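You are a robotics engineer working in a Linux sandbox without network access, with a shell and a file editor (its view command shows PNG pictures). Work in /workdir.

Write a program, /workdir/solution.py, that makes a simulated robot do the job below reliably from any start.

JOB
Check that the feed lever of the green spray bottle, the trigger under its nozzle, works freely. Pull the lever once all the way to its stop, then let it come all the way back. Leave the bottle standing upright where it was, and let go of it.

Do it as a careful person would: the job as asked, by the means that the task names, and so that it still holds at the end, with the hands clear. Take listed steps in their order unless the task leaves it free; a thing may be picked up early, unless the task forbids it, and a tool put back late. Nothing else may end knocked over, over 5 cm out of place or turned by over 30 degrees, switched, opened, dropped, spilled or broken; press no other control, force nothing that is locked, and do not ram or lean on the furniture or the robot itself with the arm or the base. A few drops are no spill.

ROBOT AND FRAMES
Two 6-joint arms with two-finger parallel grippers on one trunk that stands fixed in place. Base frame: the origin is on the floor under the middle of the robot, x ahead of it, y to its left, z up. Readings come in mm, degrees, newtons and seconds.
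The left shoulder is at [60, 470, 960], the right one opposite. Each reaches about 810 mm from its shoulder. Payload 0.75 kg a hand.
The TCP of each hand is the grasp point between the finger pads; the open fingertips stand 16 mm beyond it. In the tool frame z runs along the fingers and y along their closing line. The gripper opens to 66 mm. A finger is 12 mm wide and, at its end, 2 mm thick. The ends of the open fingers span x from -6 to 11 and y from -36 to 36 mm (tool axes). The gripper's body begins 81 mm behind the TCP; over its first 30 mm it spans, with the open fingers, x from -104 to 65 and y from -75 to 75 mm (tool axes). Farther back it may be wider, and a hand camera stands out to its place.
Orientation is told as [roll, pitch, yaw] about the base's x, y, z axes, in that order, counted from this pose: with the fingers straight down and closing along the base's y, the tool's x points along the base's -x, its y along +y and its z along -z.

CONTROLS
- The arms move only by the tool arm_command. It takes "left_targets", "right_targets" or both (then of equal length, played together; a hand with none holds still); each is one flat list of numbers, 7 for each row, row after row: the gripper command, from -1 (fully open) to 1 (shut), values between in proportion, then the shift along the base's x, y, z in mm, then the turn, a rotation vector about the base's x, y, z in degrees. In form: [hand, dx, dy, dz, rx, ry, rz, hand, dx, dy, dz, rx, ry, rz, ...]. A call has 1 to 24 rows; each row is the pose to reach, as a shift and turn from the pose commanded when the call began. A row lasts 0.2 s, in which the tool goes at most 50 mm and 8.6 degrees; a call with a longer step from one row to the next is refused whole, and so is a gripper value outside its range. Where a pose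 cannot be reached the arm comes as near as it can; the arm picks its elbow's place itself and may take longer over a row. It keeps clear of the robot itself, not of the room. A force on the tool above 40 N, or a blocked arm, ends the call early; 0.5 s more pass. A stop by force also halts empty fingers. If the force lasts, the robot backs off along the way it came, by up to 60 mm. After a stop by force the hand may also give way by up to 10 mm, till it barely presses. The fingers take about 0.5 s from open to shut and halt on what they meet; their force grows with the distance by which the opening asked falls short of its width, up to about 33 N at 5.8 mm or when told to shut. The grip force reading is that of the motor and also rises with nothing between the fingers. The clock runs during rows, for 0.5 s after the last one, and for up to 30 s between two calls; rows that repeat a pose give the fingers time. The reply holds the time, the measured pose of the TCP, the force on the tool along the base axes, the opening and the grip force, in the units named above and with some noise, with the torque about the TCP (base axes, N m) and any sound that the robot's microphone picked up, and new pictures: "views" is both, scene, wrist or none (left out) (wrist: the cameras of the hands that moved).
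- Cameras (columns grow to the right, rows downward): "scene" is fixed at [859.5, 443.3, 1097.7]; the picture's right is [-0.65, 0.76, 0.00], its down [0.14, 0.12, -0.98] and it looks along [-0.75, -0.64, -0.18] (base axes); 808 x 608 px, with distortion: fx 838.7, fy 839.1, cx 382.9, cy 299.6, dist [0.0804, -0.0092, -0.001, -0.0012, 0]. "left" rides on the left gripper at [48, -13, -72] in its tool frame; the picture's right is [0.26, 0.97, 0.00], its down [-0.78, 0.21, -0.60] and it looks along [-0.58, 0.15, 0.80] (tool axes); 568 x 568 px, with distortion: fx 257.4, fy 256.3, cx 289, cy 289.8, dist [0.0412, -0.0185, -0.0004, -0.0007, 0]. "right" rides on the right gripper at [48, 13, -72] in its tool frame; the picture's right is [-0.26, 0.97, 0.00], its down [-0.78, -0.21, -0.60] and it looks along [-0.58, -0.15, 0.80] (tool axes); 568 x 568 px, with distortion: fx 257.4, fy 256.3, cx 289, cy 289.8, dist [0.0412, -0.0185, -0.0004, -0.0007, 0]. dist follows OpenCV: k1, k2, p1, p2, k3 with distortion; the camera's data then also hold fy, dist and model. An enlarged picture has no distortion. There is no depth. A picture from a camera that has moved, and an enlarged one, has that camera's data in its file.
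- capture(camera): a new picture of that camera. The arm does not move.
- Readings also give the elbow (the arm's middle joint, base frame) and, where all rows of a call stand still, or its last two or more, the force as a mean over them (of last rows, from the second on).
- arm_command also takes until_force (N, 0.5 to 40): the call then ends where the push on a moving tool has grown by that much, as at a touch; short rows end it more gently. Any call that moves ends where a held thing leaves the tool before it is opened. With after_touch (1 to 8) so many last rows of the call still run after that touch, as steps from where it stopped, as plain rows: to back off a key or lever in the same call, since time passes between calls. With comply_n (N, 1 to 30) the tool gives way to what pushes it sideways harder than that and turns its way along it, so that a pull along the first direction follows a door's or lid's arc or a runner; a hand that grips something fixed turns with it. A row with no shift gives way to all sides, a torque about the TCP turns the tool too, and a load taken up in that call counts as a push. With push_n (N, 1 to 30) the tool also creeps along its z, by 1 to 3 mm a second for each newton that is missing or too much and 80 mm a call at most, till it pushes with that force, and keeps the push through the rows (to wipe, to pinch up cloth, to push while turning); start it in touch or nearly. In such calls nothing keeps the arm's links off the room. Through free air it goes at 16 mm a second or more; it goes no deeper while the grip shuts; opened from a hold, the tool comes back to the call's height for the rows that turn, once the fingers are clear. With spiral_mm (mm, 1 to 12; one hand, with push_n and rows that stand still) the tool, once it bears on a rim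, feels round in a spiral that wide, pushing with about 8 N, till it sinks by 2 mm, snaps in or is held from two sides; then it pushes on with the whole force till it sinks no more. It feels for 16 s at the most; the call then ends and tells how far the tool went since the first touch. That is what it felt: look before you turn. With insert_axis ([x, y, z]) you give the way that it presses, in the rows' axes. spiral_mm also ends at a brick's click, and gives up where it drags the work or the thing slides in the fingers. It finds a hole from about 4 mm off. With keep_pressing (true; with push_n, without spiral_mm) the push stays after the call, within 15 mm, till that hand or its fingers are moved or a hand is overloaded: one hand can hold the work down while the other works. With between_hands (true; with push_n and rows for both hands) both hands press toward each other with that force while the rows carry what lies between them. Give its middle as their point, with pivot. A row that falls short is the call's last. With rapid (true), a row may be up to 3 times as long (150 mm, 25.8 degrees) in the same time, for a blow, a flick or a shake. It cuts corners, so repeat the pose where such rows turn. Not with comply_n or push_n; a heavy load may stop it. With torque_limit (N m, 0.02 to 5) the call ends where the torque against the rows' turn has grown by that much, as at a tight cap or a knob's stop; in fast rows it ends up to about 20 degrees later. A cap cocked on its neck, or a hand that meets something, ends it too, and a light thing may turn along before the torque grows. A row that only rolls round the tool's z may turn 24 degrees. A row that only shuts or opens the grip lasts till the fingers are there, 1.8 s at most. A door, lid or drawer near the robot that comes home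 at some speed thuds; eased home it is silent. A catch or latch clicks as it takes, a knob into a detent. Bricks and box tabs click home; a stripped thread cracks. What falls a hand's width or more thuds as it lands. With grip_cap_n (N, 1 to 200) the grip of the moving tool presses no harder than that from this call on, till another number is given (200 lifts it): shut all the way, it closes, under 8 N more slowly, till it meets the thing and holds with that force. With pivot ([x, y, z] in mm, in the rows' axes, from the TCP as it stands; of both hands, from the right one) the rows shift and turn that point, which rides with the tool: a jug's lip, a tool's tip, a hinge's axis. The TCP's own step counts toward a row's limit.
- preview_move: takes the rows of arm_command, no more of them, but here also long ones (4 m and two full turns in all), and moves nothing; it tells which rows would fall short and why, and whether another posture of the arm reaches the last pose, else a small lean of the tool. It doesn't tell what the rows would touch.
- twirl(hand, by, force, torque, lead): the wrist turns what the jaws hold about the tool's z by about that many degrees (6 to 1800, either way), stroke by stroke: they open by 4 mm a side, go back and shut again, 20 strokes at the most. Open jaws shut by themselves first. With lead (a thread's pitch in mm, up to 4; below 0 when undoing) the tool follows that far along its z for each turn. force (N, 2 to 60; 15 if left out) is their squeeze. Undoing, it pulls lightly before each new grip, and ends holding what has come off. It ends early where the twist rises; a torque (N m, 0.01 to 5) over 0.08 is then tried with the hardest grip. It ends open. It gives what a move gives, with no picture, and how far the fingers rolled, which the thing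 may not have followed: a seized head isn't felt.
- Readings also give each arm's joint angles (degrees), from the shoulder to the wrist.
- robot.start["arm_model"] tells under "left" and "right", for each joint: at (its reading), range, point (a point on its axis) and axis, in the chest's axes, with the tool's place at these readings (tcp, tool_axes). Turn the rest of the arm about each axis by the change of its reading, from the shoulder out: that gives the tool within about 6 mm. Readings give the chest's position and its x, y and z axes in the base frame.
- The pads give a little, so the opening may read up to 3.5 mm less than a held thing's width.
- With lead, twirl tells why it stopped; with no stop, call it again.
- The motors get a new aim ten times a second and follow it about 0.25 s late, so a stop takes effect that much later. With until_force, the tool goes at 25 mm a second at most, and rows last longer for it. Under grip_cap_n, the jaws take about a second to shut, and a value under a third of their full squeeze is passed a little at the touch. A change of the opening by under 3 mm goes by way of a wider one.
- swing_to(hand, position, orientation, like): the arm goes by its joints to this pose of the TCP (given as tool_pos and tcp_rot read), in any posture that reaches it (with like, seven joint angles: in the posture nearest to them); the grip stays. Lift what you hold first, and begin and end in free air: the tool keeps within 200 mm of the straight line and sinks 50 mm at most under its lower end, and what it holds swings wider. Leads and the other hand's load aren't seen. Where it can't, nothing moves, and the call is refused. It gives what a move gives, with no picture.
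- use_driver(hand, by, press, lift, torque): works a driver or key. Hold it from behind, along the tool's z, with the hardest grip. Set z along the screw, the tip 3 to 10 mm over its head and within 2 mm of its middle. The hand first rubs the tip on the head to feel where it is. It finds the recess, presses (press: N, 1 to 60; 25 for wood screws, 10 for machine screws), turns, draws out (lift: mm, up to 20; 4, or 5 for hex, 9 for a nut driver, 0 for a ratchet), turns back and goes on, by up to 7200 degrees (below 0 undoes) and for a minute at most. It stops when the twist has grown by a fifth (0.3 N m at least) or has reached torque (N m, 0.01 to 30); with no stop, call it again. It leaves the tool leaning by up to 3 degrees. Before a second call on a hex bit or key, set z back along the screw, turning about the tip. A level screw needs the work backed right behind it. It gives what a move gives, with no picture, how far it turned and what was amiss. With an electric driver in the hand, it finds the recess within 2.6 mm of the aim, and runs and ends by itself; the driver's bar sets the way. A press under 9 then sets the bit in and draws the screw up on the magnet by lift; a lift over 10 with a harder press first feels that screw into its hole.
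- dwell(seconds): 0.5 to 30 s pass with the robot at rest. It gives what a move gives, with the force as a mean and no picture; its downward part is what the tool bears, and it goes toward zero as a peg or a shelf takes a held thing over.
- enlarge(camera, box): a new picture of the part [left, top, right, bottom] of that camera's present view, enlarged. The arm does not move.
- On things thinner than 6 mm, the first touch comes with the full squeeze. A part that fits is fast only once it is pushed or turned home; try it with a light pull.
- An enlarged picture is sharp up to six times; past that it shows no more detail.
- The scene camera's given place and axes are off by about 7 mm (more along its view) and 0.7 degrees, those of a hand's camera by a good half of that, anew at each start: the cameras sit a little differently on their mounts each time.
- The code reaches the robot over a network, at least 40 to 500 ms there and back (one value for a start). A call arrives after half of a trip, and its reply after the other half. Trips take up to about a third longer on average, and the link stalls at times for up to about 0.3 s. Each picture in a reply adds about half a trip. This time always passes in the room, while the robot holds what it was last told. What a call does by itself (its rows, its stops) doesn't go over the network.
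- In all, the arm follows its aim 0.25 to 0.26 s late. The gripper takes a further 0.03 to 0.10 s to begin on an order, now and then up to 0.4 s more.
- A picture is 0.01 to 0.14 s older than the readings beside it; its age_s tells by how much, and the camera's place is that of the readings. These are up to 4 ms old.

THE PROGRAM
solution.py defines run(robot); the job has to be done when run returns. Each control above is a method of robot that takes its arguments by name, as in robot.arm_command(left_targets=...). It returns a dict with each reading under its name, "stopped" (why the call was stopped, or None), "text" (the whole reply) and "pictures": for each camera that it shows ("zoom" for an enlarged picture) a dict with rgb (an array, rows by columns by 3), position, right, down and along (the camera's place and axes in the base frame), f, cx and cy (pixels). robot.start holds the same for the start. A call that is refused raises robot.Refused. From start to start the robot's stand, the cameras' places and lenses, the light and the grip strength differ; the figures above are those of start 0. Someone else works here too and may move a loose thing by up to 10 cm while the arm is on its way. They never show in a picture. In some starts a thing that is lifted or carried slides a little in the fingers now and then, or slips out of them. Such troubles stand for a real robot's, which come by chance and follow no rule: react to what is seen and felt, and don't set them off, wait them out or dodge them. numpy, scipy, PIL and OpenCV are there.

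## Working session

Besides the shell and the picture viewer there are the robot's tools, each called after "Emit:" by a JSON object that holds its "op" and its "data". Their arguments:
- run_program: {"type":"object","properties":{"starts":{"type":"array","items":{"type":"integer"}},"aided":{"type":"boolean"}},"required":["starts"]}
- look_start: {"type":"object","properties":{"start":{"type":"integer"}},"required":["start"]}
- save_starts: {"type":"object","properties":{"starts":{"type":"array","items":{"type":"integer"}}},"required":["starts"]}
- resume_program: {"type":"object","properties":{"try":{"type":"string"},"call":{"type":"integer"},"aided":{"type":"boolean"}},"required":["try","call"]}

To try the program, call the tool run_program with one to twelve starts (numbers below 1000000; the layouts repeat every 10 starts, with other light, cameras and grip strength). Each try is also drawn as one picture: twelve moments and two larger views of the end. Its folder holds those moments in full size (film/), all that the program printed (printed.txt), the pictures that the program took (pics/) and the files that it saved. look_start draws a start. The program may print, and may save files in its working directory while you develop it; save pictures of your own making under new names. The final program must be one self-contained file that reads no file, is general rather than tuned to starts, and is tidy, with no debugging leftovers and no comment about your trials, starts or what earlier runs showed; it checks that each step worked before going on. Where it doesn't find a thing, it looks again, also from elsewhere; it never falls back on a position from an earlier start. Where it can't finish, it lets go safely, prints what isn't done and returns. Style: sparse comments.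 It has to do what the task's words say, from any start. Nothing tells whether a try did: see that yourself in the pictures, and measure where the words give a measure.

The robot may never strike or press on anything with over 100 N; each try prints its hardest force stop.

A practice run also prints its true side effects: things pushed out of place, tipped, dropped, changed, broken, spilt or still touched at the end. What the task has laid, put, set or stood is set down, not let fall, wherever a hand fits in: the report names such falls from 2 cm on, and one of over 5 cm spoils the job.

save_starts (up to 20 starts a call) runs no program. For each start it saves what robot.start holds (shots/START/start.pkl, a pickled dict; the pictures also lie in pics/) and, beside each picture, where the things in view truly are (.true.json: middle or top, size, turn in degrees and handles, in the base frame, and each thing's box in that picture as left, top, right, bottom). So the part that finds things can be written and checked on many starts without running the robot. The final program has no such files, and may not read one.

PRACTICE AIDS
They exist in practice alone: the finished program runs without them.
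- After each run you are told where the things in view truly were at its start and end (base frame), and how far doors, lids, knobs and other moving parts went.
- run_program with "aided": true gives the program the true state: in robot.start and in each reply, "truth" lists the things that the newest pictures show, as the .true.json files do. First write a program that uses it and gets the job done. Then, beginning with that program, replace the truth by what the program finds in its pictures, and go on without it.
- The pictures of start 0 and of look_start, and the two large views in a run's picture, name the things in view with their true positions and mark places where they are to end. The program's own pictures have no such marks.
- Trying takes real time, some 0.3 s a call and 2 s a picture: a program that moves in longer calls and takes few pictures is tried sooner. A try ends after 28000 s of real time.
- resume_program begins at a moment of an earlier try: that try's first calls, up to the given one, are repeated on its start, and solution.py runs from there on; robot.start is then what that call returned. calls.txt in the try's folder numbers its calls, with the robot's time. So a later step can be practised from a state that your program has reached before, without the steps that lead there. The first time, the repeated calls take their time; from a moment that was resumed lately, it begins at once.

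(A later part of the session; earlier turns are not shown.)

Emit:
{"op": "run_program", "data": {"starts": [144,245,346,447,548,649,750,851,952,1153,1254,1355]}}

```text
start 144: the program ran to its end; ended at 60 s after 43 calls; force stops 0; side effects: none; picture: runs/018_start144/film.png
truly, at the start (base frame, mm): degreaser spray bottle trigger middle [549.0, 0.0, 960.0], turned to -0.0 degrees (shut 0.0, open 20.0); degreaser spray bottle middle [518.0, 0.0, 892.0], turned 180.0 degrees; spanner middle [680.0, 170.0, 784.0], turned -84.0 degrees; steel test plate middle [450.0, 550.0, 783.0], turned -87.0 degrees
truly, at the end (base frame, mm): degreaser spray bottle trigger middle [553.0, 0.0, 960.0], turned to -0.0 degrees (shut 0.0, open 20.0); degreaser spray bottle middle [522.0, 0.0, 892.0], turned -180.0 degrees; spanner middle [680.0, 170.0, 784.0], turned -84.0 degrees; wire brush middle [675.0, -119.0, 794.0], turned 83.0 degrees; steel test plate middle [450.0, 550.0, 783.0], turned -87.0 degrees; near left strap middle [877.0, 84.0, 805.0], turned to 0.0 degrees (shut 0.0, open 50.0)
truly, parts that move: degreaser spray bottle trigger turns from 0 (shut) to 20 (open) degrees: -0 at the start, -0 to 20 on the way, -0 at the end; near left strap turns from 0 (shut) to 50 (open) degrees: 0 at the start, 0 to 0 on the way, 0 at the end
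Done: the lever went to its stop and came all the way back; the bottle stands in its place.

start 245: the program ran to its end; ended at 64 s after 53 calls; force stops 0; side effects: none; picture: runs/018_start245/film.png
truly, at the start (base frame, mm): degreaser spray bottle trigger middle [599.0, 0.0, 960.0], turned to -0.0 degrees (shut 0.0, open 20.0); degreaser spray bottle middle [568.0, 0.0, 892.0], turned 180.0 degrees
truly, at the end (base frame, mm): degreaser spray bottle trigger middle [602.0, 1.0, 960.0], turned to -0.0 degrees (shut 0.0, open 20.0); spanner middle [730.0, 170.0, 784.0], turned -84.0 degrees; degreaser spray bottle middle [571.0, 0.0, 892.0], turned -179.0 degrees; wire brush middle [725.0, -119.0, 794.0], turned 83.0 degrees; steel test plate middle [500.0, 550.0, 783.0], turned -87.0 degrees; near left strap middle [927.0, 84.0, 805.0], turned to 0.0 degrees (shut 0.0, open 50.0)
truly, parts that move: degreaser spray bottle trigger turns from 0 (shut) to 20 (open) degrees: -0 at the start, -0 to 20 on the way, -0 at the end; near left strap turns from 0 (shut) to 50 (open) degrees: 0 at the start, 0 to 0 on the way, 0 at the end
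Done: the lever went to its stop and came all the way back; the bottle stands in its place.

start 346: the program ran to its end; ended at 66 s after 45 calls; force stops 0; side effects: none; picture: runs/018_start346/film.png
truly, at the start (base frame, mm): degreaser spray bottle trigger middle [549.0, 50.0, 960.0], turned to -0.0 degrees (shut 0.0, open 20.0); degreaser spray bottle middle [518.0, 50.0, 892.0], turned -180.0 degrees; wire brush middle [675.0, -69.0, 794.0], turned 83.0 degrees; sanding block middle [670.0, -330.0, 795.0], turned -98.0 degrees
truly, at the end (base frame, mm): degreaser spray bottle trigger middle [555.0, 51.0, 960.0], turned to -0.0 degrees (shut 0.0, open 20.0); spanner middle [680.0, 220.0, 784.0], turned -84.0 degrees; degreaser spray bottle middle [524.0, 50.0, 892.0], turned -179.0 degrees; wire brush middle [675.0, -69.0, 794.0], turned 83.0 degrees; near left strap middle [877.0, 134.0, 805.0], turned to 0.0 degrees (shut 0.0, open 50.0); sanding block middle [670.0, -330.0, 795.0], turned -98.0 degrees
truly, parts that move: degreaser spray bottle trigger turns from 0 (shut) to 20 (open) degrees: -0 at the start, -0 to 20 on the way, -0 at the end; near left strap turns from 0 (shut) to 50 (open) degrees: 0 at the start, 0 to 0 on the way, 0 at the end
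Done: the lever went to its stop and came all the way back; the bottle stands in its place.

start 447: the program ran to its end; ended at 71 s after 61 calls; force stops 0; side effects: none; picture: runs/018_start447/film.png
truly, at the start (base frame, mm): degreaser spray bottle trigger middle [549.0, 0.0, 960.0], turned to -0.0 degrees (shut 0.0, open 20.0); degreaser spray bottle middle [518.0, 0.0, 892.0], turned 180.0 degrees; wire brush middle [675.0, -119.0, 794.0], turned 83.0 degrees; sanding block middle [670.0, -380.0, 795.0], turned -98.0 degrees; spanner middle [680.0, 170.0, 784.0], turned -84.0 degrees
truly, at the end (base frame, mm): degreaser spray bottle trigger middle [554.0, 1.0, 960.0], turned to -0.0 degrees (shut 0.0, open 20.0); degreaser spray bottle middle [523.0, 1.0, 892.0], turned -179.0 degrees; spanner middle [680.0, 170.0, 784.0], turned -84.0 degrees; wire brush middle [675.0, -119.0, 794.0], turned 83.0 degrees; sanding block middle [670.0, -380.0, 795.0], turned -98.0 degrees; near left strap middle [877.0, 84.0, 805.0], turned to 0.0 degrees (shut 0.0, open 50.0)
truly, parts that move: degreaser spray bottle trigger turns from 0 (shut) to 20 (open) degrees: -0 at the start, -0 to 20 on the way, -0 at the end; near left strap turns from 0 (shut) to 50 (open) degrees: 0 at the start, 0 to 0 on the way, 0 at the end
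Done: the lever went to its stop and came all the way back; the bottle stands in its place.

start 548: the program ran to its end; ended at 75 s after 51 calls; force stops 0; side effects: none; picture: runs/018_start548/film.png
truly, at the start (base frame, mm): degreaser spray bottle trigger middle [599.0, 0.0, 960.0], turned to -0.0 degrees (shut 0.0, open 20.0); degreaser spray bottle middle [568.0, 0.0, 892.0], turned -180.0 degrees
truly, at the end (base frame, mm): degreaser spray bottle trigger middle [601.0, 1.0, 960.0], turned to -0.0 degrees (shut 0.0, open 20.0); degreaser spray bottle middle [571.0, 0.0, 892.0], turned -179.0 degrees; spanner middle [730.0, 170.0, 784.0], turned -84.0 degrees; wire brush middle [725.0, -119.0, 794.0], turned 83.0 degrees; near left strap middle [927.0, 84.0, 805.0], turned to 0.0 degrees (shut 0.0, open 50.0)
truly, parts that move: degreaser spray bottle trigger turns from 0 (shut) to 20 (open) degrees: -0 at the start, -0 to 20 on the way, -0 at the end; near left strap turns from 0 (shut) to 50 (open) degrees: 0 at the start, 0 to 0 on the way, 0 at the end
Done: the lever went to its stop and came all the way back; the bottle stands in its place.

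start 649: the program ran to its end; ended at 53 s after 43 calls; force stops 0; side effects: none; picture: runs/018_start649/film.png
truly, at the start (base frame, mm): degreaser spray bottle trigger middle [549.0, 50.0, 960.0], turned to -0.0 degrees (shut 0.0, open 20.0); degreaser spray bottle middle [518.0, 50.0, 892.0], turned -180.0 degrees; wire brush middle [675.0, -69.0, 794.0], turned 83.0 degrees
truly, at the end (base frame, mm): degreaser spray bottle trigger middle [552.0, 51.0, 960.0], turned to -0.0 degrees (shut 0.0, open 20.0); degreaser spray bottle middle [522.0, 51.0, 892.0], turned -179.0 degrees; spanner middle [680.0, 220.0, 784.0], turned -84.0 degrees; wire brush middle [675.0, -69.0, 794.0], turned 83.0 degrees; near left strap middle [877.0, 134.0, 805.0], turned to 0.0 degrees (shut 0.0, open 50.0)
truly, parts that move: degreaser spray bottle trigger turns from 0 (shut) to 20 (open) degrees: -0 at the start, -0 to 20 on the way, -0 at the end; near left strap turns from 0 (shut) to 50 (open) degrees: 0 at the start, 0 to 0 on the way, 0 at the end
Done: the lever went to its stop and came all the way back; the bottle stands in its place.

start 750: the program ran to its end; ended at 72 s after 49 calls; force stops 0; side effects: none; picture: runs/018_start750/film.png
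truly, at the start (base frame, mm): degreaser spray bottle trigger middle [549.0, 50.0, 960.0], turned to -0.0 degrees (shut 0.0, open 20.0); degreaser spray bottle middle [518.0, 50.0, 892.0], turned -180.0 degrees; wire brush middle [675.0, -69.0, 794.0], turned 83.0 degrees; spanner middle [680.0, 220.0, 784.0], turned -84.0 degrees; sanding block middle [670.0, -330.0, 795.0], turned -98.0 degrees
truly, at the end (base frame, mm): degreaser spray bottle trigger middle [552.0, 52.0, 960.0], turned to -0.0 degrees (shut 0.0, open 20.0); degreaser spray bottle middle [522.0, 51.0, 892.0], turned -179.0 degrees; spanner middle [680.0, 220.0, 784.0], turned -84.0 degrees; wire brush middle [675.0, -69.0, 794.0], turned 83.0 degrees; steel test plate middle [450.0, 600.0, 783.0], turned -87.0 degrees; near left strap middle [877.0, 134.0, 805.0], turned to 0.0 degrees (shut 0.0, open 50.0); sanding block middle [670.0, -330.0, 795.0], turned -98.0 degrees
truly, parts that move: degreaser spray bottle trigger turns from 0 (shut) to 20 (open) degrees: -0 at the start, -0 to 20 on the way, -0 at the end; near left strap turns from 0 (shut) to 50 (open) degrees: 0 at the start, 0 to 0 on the way, 0 at the end
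Done: the lever went to its stop and came all the way back; the bottle stands in its place.

start 851: the program ran to its end; ended at 64 s after 53 calls; force stops 0; side effects: none; picture: runs/018_start851/film.png
truly, at the start (base frame, mm): degreaser spray bottle trigger middle [549.0, 0.0, 960.0], turned to -0.0 degrees (shut 0.0, open 20.0); degreaser spray bottle middle [518.0, 0.0, 892.0], turned 180.0 degrees; wire brush middle [675.0, -119.0, 794.0], turned 83.0 degrees; spanner middle [680.0, 170.0, 784.0], turned -84.0 degrees
truly, at the end (base frame, mm): degreaser spray bottle trigger middle [552.0, 0.0, 960.0], turned to -0.0 degrees (shut 0.0, open 20.0); degreaser spray bottle middle [521.0, 0.0, 892.0], turned -179.0 degrees; spanner middle [680.0, 170.0, 784.0], turned -84.0 degrees; wire brush middle [675.0, -119.0, 794.0], turned 83.0 degrees; near left strap middle [877.0, 84.0, 805.0], turned to 0.0 degrees (shut 0.0, open 50.0); near left strap nut middle [892.0, 107.0, 812.0], turned -90.0 degrees
truly, parts that move: degreaser spray bottle trigger turns from 0 (shut) to 20 (open) degrees: -0 at the start, -0 to 20 on the way, -0 at the end; near left strap turns from 0 (shut) to 50 (open) degrees: 0 at the start, 0 to 0 on the way, 0 at the end
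Done: the lever went to its stop and came all the way back; the bottle stands in its place.

start 952: the program ran to its end; ended at 87 s after 53 calls; force stops 0; side effects: none; picture: runs/018_start952/film.png
truly, at the start (base frame, mm): degreaser spray bottle trigger middle [599.0, 0.0, 960.0], turned to -0.0 degrees (shut 0.0, open 20.0); degreaser spray bottle middle [568.0, 0.0, 892.0], turned -180.0 degrees
truly, at the end (base frame, mm): degreaser spray bottle trigger middle [603.0, 1.0, 960.0], turned to -0.0 degrees (shut 0.0, open 20.0); degreaser spray bottle middle [572.0, 1.0, 892.0], turned -179.0 degrees; spanner middle [730.0, 170.0, 784.0], turned -84.0 degrees; wire brush middle [725.0, -119.0, 794.0], turned 83.0 degrees; near left strap middle [927.0, 84.0, 805.0], turned to 0.0 degrees (shut 0.0, open 50.0); near left strap nut middle [942.0, 107.0, 812.0], turned -90.0 degrees
truly, parts that move: degreaser spray bottle trigger turns from 0 (shut) to 20 (open) degrees: -0 at the start, -0 to 20 on the way, -0 at the end; near left strap turns from 0 (shut) to 50 (open) degrees: 0 at the start, 0 to 0 on the way, 0 at the end
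Done: the lever went to its stop and came all the way back; the bottle stands in its place.

start 1153: the program ran to its end; ended at 74 s after 45 calls; force stops 0; side effects: none; picture: runs/018_start1153/film.png
truly, at the start (base frame, mm): degreaser spray bottle trigger middle [549.0, 50.0, 960.0], turned to -0.0 degrees (shut 0.0, open 20.0); degreaser spray bottle middle [519.0, 50.0, 892.0], turned 180.0 degrees
truly, at the end (base frame, mm): degreaser spray bottle trigger middle [552.0, 51.0, 960.0], turned to -0.0 degrees (shut 0.0, open 20.0); degreaser spray bottle middle [522.0, 50.0, 892.0], turned -179.0 degrees; spanner middle [680.0, 220.0, 784.0], turned -84.0 degrees; wire brush middle [675.0, -69.0, 794.0], turned 83.0 degrees; near left strap middle [877.0, 134.0, 805.0], turned to 0.0 degrees (shut 0.0, open 50.0)
truly, parts that move: degreaser spray bottle trigger turns from 0 (shut) to 20 (open) degrees: -0 at the start, -0 to 20 on the way, -0 at the end; near left strap turns from 0 (shut) to 50 (open) degrees: 0 at the start, 0 to 0 on the way, 0 at the end
Done: the lever went to its stop and came all the way back; the bottle stands in its place.

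start 1254: the program ran to its end; ended at 61 s after 49 calls; force stops 0; side effects: none; picture: runs/018_start1254/film.png
truly, at the start (base frame, mm): degreaser spray bottle trigger middle [549.0, 0.0, 960.0], turned to -0.0 degrees (shut 0.0, open 20.0); degreaser spray bottle middle [518.0, 0.0, 892.0], turned 180.0 degrees
truly, at the end (base frame, mm): degreaser spray bottle trigger middle [552.0, 1.0, 960.0], turned to -0.0 degrees (shut 0.0, open 20.0); degreaser spray bottle middle [521.0, 1.0, 892.0], turned -179.0 degrees; spanner middle [680.0, 170.0, 784.0], turned -84.0 degrees; wire brush middle [675.0, -119.0, 794.0], turned 83.0 degrees; steel test plate middle [450.0, 550.0, 783.0], turned -87.0 degrees; near left strap middle [877.0, 84.0, 805.0], turned to 0.0 degrees (shut 0.0, open 50.0)
truly, parts that move: degreaser spray bottle trigger turns from 0 (shut) to 20 (open) degrees: -0 at the start, -0 to 20 on the way, -0 at the end; near left strap turns from 0 (shut) to 50 (open) degrees: 0 at the start, 0 to 0 on the way, 0 at the end
Done: the lever went to its stop and came all the way back; the bottle stands in its place.

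start 1355: the program ran to its end; ended at 60 s after 47 calls; force stops 0; side effects: none; picture: runs/018_start1355/film.png
truly, at the start (base frame, mm): degreaser spray bottle trigger middle [599.0, 0.0, 960.0], turned to -0.0 degrees (shut 0.0, open 20.0); degreaser spray bottle middle [568.0, 0.0, 892.0], turned 180.0 degrees
truly, at the end (base frame, mm): degreaser spray bottle trigger middle [602.0, 1.0, 960.0], turned to -0.0 degrees (shut 0.0, open 20.0); spanner middle [730.0, 170.0, 784.0], turned -84.0 degrees; degreaser spray bottle middle [572.0, 1.0, 892.0], turned -179.0 degrees; wire brush middle [725.0, -119.0, 794.0], turned 83.0 degrees; near left strap middle [927.0, 84.0, 805.0], turned to 0.0 degrees (shut 0.0, open 50.0)
truly, parts that move: degreaser spray bottle trigger turns from 0 (shut) to 20 (open) degrees: -0 at the start, -0 to 20 on the way, -0 at the end; near left strap turns from 0 (shut) to 50 (open) degrees: 0 at the start, 0 to 0 on the way, 0 at the end
Done: the lever went to its stop and came all the way back; the bottle stands in its place.
```

Emit:
{"op": "run_program", "data": {"starts": [60156,70257,80358,90459,210560,320661,430762,540863,650964,761065,871166,981267]}}

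```text
start 60156: the program ran to its end; ended at 67 s after 43 calls; force stops 0; side effects: none; picture: runs/019_start60156/film.png
truly, at the start (base frame, mm): degreaser spray bottle trigger middle [549.0, 50.0, 960.0], turned to -0.0 degrees (shut 0.0, open 20.0); degreaser spray bottle middle [519.0, 50.0, 892.0], turned 180.0 degrees; spanner middle [680.0, 220.0, 784.0], turned -84.0 degrees; wire brush middle [675.0, -69.0, 794.0], turned 83.0 degrees
truly, at the end (base frame, mm): degreaser spray bottle trigger middle [552.0, 51.0, 960.0], turned to -0.0 degrees (shut 0.0, open 20.0); degreaser spray bottle middle [521.0, 51.0, 892.0], turned -180.0 degrees; spanner middle [680.0, 220.0, 784.0], turned -84.0 degrees; wire brush middle [675.0, -69.0, 794.0], turned 83.0 degrees; near left strap middle [877.0, 134.0, 805.0], turned to 0.0 degrees (shut 0.0, open 50.0)
truly, parts that move: degreaser spray bottle trigger turns from 0 (shut) to 20 (open) degrees: -0 at the start, -0 to 20 on the way, -0 at the end; near left strap turns from 0 (shut) to 50 (open) degrees: 0 at the start, 0 to 0 on the way, 0 at the end
Done: the lever went to its stop and came all the way back; the bottle stands in its place.

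start 70257: the program ran to its end; ended at 79 s after 51 calls; force stops 0; side effects: none; picture: runs/019_start70257/film.png
truly, at the start (base frame, mm): degreaser spray bottle trigger middle [549.0, 0.0, 960.0], turned to -0.0 degrees (shut 0.0, open 20.0); degreaser spray bottle middle [518.0, 0.0, 892.0], turned 180.0 degrees; spanner middle [680.0, 170.0, 784.0], turned -84.0 degrees; steel test plate middle [450.0, 550.0, 783.0], turned -87.0 degrees
truly, at the end (base frame, mm): degreaser spray bottle trigger middle [552.0, 1.0, 960.0], turned to -0.0 degrees (shut 0.0, open 20.0); degreaser spray bottle middle [521.0, 1.0, 892.0], turned -179.0 degrees; spanner middle [680.0, 170.0, 784.0], turned -84.0 degrees; wire brush middle [675.0, -119.0, 794.0], turned 83.0 degrees; near left strap middle [877.0, 84.0, 805.0], turned to 0.0 degrees (shut 0.0, open 50.0)
truly, parts that move: degreaser spray bottle trigger turns from 0 (shut) to 20 (open) degrees: -0 at the start, -0 to 20 on the way, -0 at the end; near left strap turns from 0 (shut) to 50 (open) degrees: 0 at the start, 0 to 0 on the way, 0 at the end
Done: the lever went to its stop and came all the way back; the bottle stands in its place.

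start 80358: the program ran to its end; ended at 64 s after 49 calls; force stops 0; side effects: none; picture: runs/019_start80358/film.png
truly, at the start (base frame, mm): degreaser spray bottle trigger middle [599.0, 0.0, 960.0], turned to -0.0 degrees (shut 0.0, open 20.0); degreaser spray bottle middle [568.0, 0.0, 892.0], turned 180.0 degrees; spanner middle [730.0, 170.0, 784.0], turned -84.0 degrees; wire brush middle [725.0, -119.0, 794.0], turned 83.0 degrees; steel test plate middle [500.0, 550.0, 783.0], turned -87.0 degrees; sanding block middle [720.0, -380.0, 795.0], turned -98.0 degrees
truly, at the end (base frame, mm): degreaser spray bottle trigger middle [602.0, 1.0, 960.0], turned to -0.0 degrees (shut 0.0, open 20.0); degreaser spray bottle middle [571.0, 0.0, 892.0], turned -179.0 degrees; spanner middle [730.0, 170.0, 784.0], turned -84.0 degrees; wire brush middle [725.0, -119.0, 794.0], turned 83.0 degrees; near left strap middle [927.0, 84.0, 805.0], turned to 0.0 degrees (shut 0.0, open 50.0); sanding block middle [720.0, -380.0, 795.0], turned -98.0 degrees
truly, parts that move: degreaser spray bottle trigger turns from 0 (shut) to 20 (open) degrees: -0 at the start, -0 to 20 on the way, -0 at the end; near left strap turns from 0 (shut) to 50 (open) degrees: 0 at the start, 0 to 0 on the way, 0 at the end
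Done: the lever went to its stop and came all the way back; the bottle stands in its place.

start 90459: the program ran to its end; ended at 62 s after 45 calls; force stops 0; side effects: none; picture: runs/019_start90459/film.png
truly, at the start (base frame, mm): degreaser spray bottle trigger middle [549.0, 50.0, 960.0], turned to -0.0 degrees (shut 0.0, open 20.0); degreaser spray bottle middle [518.0, 50.0, 892.0], turned -180.0 degrees; spanner middle [680.0, 220.0, 784.0], turned -84.0 degrees; wire brush middle [675.0, -69.0, 794.0], turned 83.0 degrees
truly, at the end (base frame, mm): degreaser spray bottle trigger middle [552.0, 51.0, 960.0], turned to -0.0 degrees (shut 0.0, open 20.0); spanner middle [680.0, 220.0, 784.0], turned -84.0 degrees; degreaser spray bottle middle [521.0, 51.0, 892.0], turned -179.0 degrees; wire brush middle [675.0, -69.0, 794.0], turned 83.0 degrees; near left strap middle [877.0, 134.0, 805.0], turned to 0.0 degrees (shut 0.0, open 50.0)
truly, parts that move: degreaser spray bottle trigger turns from 0 (shut) to 20 (open) degrees: -0 at the start, -0 to 20 on the way, -0 at the end; near left strap turns from 0 (shut) to 50 (open) degrees: 0 at the start, 0 to 0 on the way, 0 at the end
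Done: the lever went to its stop and came all the way back; the bottle stands in its place.

start 210560: the program ran to its end; ended at 59 s after 47 calls; force stops 0; side effects: none; picture: runs/019_start210560/film.png
truly, at the start (base frame, mm): degreaser spray bottle trigger middle [549.0, 50.0, 960.0], turned to -0.0 degrees (shut 0.0, open 20.0); degreaser spray bottle middle [518.0, 50.0, 892.0], turned -180.0 degrees; spanner middle [680.0, 220.0, 784.0], turned -84.0 degrees; wire brush middle [675.0, -69.0, 794.0], turned 83.0 degrees; sanding block middle [670.0, -330.0, 795.0], turned -98.0 degrees
truly, at the end (base frame, mm): degreaser spray bottle trigger middle [554.0, 51.0, 960.0], turned to -0.0 degrees (shut 0.0, open 20.0); degreaser spray bottle middle [523.0, 51.0, 892.0], turned -179.0 degrees; spanner middle [680.0, 220.0, 784.0], turned -84.0 degrees; wire brush middle [675.0, -69.0, 794.0], turned 83.0 degrees; steel test plate middle [450.0, 600.0, 783.0], turned -87.0 degrees; near left strap middle [877.0, 134.0, 805.0], turned to 0.0 degrees (shut 0.0, open 50.0); sanding block middle [670.0, -330.0, 795.0], turned -98.0 degrees
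truly, parts that move: degreaser spray bottle trigger turns from 0 (shut) to 20 (open) degrees: -0 at the start, -0 to 20 on the way, -0 at the end; near left strap turns from 0 (shut) to 50 (open) degrees: 0 at the start, 0 to 0 on the way, 0 at the end
Done: the lever went to its stop and came all the way back; the bottle stands in its place.

start 320661: the program ran to its end; ended at 64 s after 45 calls; force stops 0; side effects: none; picture: runs/019_start320661/film.png
truly, at the start (base frame, mm): degreaser spray bottle trigger middle [549.0, 0.0, 960.0], turned to -0.0 degrees (shut 0.0, open 20.0); degreaser spray bottle middle [518.0, 0.0, 892.0], turned 180.0 degrees; spanner middle [680.0, 170.0, 784.0], turned -84.0 degrees
truly, at the end (base frame, mm): degreaser spray bottle trigger middle [552.0, 1.0, 960.0], turned to -0.0 degrees (shut 0.0, open 20.0); spanner middle [680.0, 170.0, 784.0], turned -84.0 degrees; degreaser spray bottle middle [522.0, 0.0, 892.0], turned -179.0 degrees; wire brush middle [675.0, -119.0, 794.0], turned 83.0 degrees; near left strap middle [877.0, 84.0, 805.0], turned to 0.0 degrees (shut 0.0, open 50.0)
truly, parts that move: degreaser spray bottle trigger turns from 0 (shut) to 20 (open) degrees: -0 at the start, -0 to 20 on the way, -0 at the end; near left strap turns from 0 (shut) to 50 (open) degrees: 0 at the start, 0 to 0 on the way, 0 at the end
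Done: the lever went to its stop and came all the way back; the bottle stands in its place.

start 430762: the program ran to its end; ended at 71 s after 51 calls; force stops 0; side effects: none; picture: runs/019_start430762/film.png
truly, at the start (base frame, mm): degreaser spray bottle trigger middle [599.0, 0.0, 960.0], turned to -0.0 degrees (shut 0.0, open 20.0); degreaser spray bottle middle [568.0, 0.0, 892.0], turned 180.0 degrees; spanner middle [730.0, 170.0, 784.0], turned -84.0 degrees; steel test plate middle [500.0, 550.0, 783.0], turned -87.0 degrees
truly, at the end (base frame, mm): degreaser spray bottle trigger middle [601.0, 1.0, 960.0], turned to -0.0 degrees (shut 0.0, open 20.0); degreaser spray bottle middle [570.0, 0.0, 892.0], turned -179.0 degrees; spanner middle [730.0, 170.0, 784.0], turned -84.0 degrees; wire brush middle [725.0, -119.0, 794.0], turned 83.0 degrees; near left strap middle [927.0, 84.0, 805.0], turned to 0.0 degrees (shut 0.0, open 50.0)
truly, parts that move: degreaser spray bottle trigger turns from 0 (shut) to 20 (open) degrees: -0 at the start, -0 to 20 on the way, -0 at the end; near left strap turns from 0 (shut) to 50 (open) degrees: 0 at the start, 0 to 0 on the way, 0 at the end
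Done: the lever went to its stop and came all the way back; the bottle stands in its place.

start 540863: the program ran to its end; ended at 70 s after 49 calls; force stops 0; side effects: none; picture: runs/019_start540863/film.png
truly, at the start (base frame, mm): degreaser spray bottle trigger middle [549.0, 50.0, 960.0], turned to -0.0 degrees (shut 0.0, open 20.0); degreaser spray bottle middle [519.0, 50.0, 892.0], turned 180.0 degrees; wire brush middle [675.0, -69.0, 794.0], turned 83.0 degrees
truly, at the end (base frame, mm): degreaser spray bottle trigger middle [551.0, 51.0, 960.0], turned to -0.0 degrees (shut 0.0, open 20.0); degreaser spray bottle middle [520.0, 51.0, 892.0], turned -180.0 degrees; spanner middle [680.0, 220.0, 784.0], turned -84.0 degrees; wire brush middle [675.0, -69.0, 794.0], turned 83.0 degrees; near left strap middle [877.0, 134.0, 805.0], turned to 0.0 degrees (shut 0.0, open 50.0)
truly, parts that move: degreaser spray bottle trigger turns from 0 (shut) to 20 (open) degrees: -0 at the start, -0 to 20 on the way, -0 at the end; near left strap turns from 0 (shut) to 50 (open) degrees: 0 at the start, 0 to 0 on the way, 0 at the end
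Done: the lever went to its stop and came all the way back; the bottle stands in its place.

start 650964: the program ran to its end; ended at 56 s after 45 calls; force stops 0; side effects: none; picture: runs/019_start650964/film.png
truly, at the start (base frame, mm): degreaser spray bottle trigger middle [549.0, 0.0, 960.0], turned to -0.0 degrees (shut 0.0, open 20.0); degreaser spray bottle middle [518.0, 0.0, 892.0], turned -180.0 degrees; spanner middle [680.0, 170.0, 784.0], turned -84.0 degrees
truly, at the end (base frame, mm): degreaser spray bottle trigger middle [554.0, 2.0, 960.0], turned to -0.0 degrees (shut 0.0, open 20.0); degreaser spray bottle middle [523.0, 1.0, 892.0], turned -179.0 degrees; spanner middle [680.0, 170.0, 784.0], turned -84.0 degrees; wire brush middle [675.0, -119.0, 794.0], turned 83.0 degrees; near left strap middle [877.0, 84.0, 805.0], turned to 0.0 degrees (shut 0.0, open 50.0)
truly, parts that move: degreaser spray bottle trigger turns from 0 (shut) to 20 (open) degrees: -0 at the start, -0 to 20 on the way, -0 at the end; near left strap turns from 0 (shut) to 50 (open) degrees: 0 at the start, 0 to 0 on the way, 0 at the end
Done: the lever went to its stop and came all the way back; the bottle stands in its place.

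start 761065: the program ran to its end; ended at 63 s after 53 calls; force stops 0; side effects: none; picture: runs/019_start761065/film.png
truly, at the start (base frame, mm): degreaser spray bottle trigger middle [599.0, 0.0, 960.0], turned to -0.0 degrees (shut 0.0, open 20.0); degreaser spray bottle middle [568.0, 0.0, 892.0], turned 180.0 degrees
truly, at the end (base frame, mm): degreaser spray bottle trigger middle [602.0, 1.0, 960.0], turned to -0.0 degrees (shut 0.0, open 20.0); degreaser spray bottle middle [571.0, 1.0, 892.0], turned -180.0 degrees; spanner middle [730.0, 170.0, 784.0], turned -84.0 degrees; wire brush middle [725.0, -119.0, 794.0], turned 83.0 degrees; steel test plate middle [500.0, 550.0, 783.0], turned -87.0 degrees; near left strap middle [927.0, 84.0, 805.0], turned to 0.0 degrees (shut 0.0, open 50.0)
truly, parts that move: degreaser spray bottle trigger turns from 0 (shut) to 20 (open) degrees: -0 at the start, -0 to 20 on the way, -0 at the end; near left strap turns from 0 (shut) to 50 (open) degrees: 0 at the start, 0 to 0 on the way, 0 at the end
Done: the lever went to its stop and came all the way back; the bottle stands in its place.

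start 871166: the program ran to its end; ended at 56 s after 43 calls; force stops 0; side effects: none; picture: runs/019_start871166/film.png
truly, at the start (base frame, mm): degreaser spray bottle trigger middle [549.0, 50.0, 960.0], turned to -0.0 degrees (shut 0.0, open 20.0); degreaser spray bottle middle [519.0, 50.0, 892.0], turned 180.0 degrees; wire brush middle [675.0, -69.0, 794.0], turned 83.0 degrees; sanding block middle [670.0, -330.0, 795.0], turned -98.0 degrees; spanner middle [680.0, 220.0, 784.0], turned -84.0 degrees
truly, at the end (base frame, mm): degreaser spray bottle trigger middle [553.0, 51.0, 960.0], turned to -0.0 degrees (shut 0.0, open 20.0); degreaser spray bottle middle [522.0, 50.0, 892.0], turned -179.0 degrees; spanner middle [680.0, 220.0, 784.0], turned -84.0 degrees; wire brush middle [675.0, -69.0, 794.0], turned 83.0 degrees; sanding block middle [670.0, -330.0, 795.0], turned -98.0 degrees; near left strap middle [877.0, 134.0, 805.0], turned to 0.0 degrees (shut 0.0, open 50.0)
truly, parts that move: degreaser spray bottle trigger turns from 0 (shut) to 20 (open) degrees: -0 at the start, -0 to 20 on the way, -0 at the end; near left strap turns from 0 (shut) to 50 (open) degrees: 0 at the start, 0 to 0 on the way, 0 at the end
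Done: the lever went to its stop and came all the way back; the bottle stands in its place.

start 981267: the program ran to its end; ended at 66 s after 45 calls; force stops 0; side effects: none; picture: runs/019_start981267/film.png
truly, at the start (base frame, mm): degreaser spray bottle trigger middle [549.0, 0.0, 960.0], turned to -0.0 degrees (shut 0.0, open 20.0); degreaser spray bottle middle [518.0, 0.0, 892.0], turned 180.0 degrees; wire brush middle [675.0, -119.0, 794.0], turned 83.0 degrees
truly, at the end (base frame, mm): degreaser spray bottle trigger middle [553.0, 1.0, 960.0], turned to -0.0 degrees (shut 0.0, open 20.0); degreaser spray bottle middle [522.0, 0.0, 892.0], turned -179.0 degrees; spanner middle [680.0, 170.0, 784.0], turned -84.0 degrees; wire brush middle [675.0, -119.0, 794.0], turned 83.0 degrees; near left strap middle [877.0, 84.0, 805.0], turned to 0.0 degrees (shut 0.0, open 50.0)
truly, parts that move: degreaser spray bottle trigger turns from 0 (shut) to 20 (open) degrees: -0 at the start, -0 to 20 on the way, -0 at the end; near left strap turns from 0 (shut) to 50 (open) degrees: 0 at the start, 0 to 0 on the way, 0 at the end
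Done: the lever went to its stop and came all the way back; the bottle stands in its place.
```

```bash
cd /workdir && cmp core.py solution.py && echo same; grep -nE 'open\(|pickle|truth|import ' solution.py; cat runs/01[6-9]_start*/printed.txt | sort | uniq -c | sort -rn | head -5
```

```text
same
3:from contextlib import suppress
5:import cv2
6:import numpy as np
7:from numpy.linalg import inv, norm
8:from scipy.spatial.transform import Rotation as Rot
460:    def open(self):
705:            self.arm.open()
715:        self.arm.open()
     48 Done: the lever went to its stop and came all the way back; the bottle stands in its place.
```

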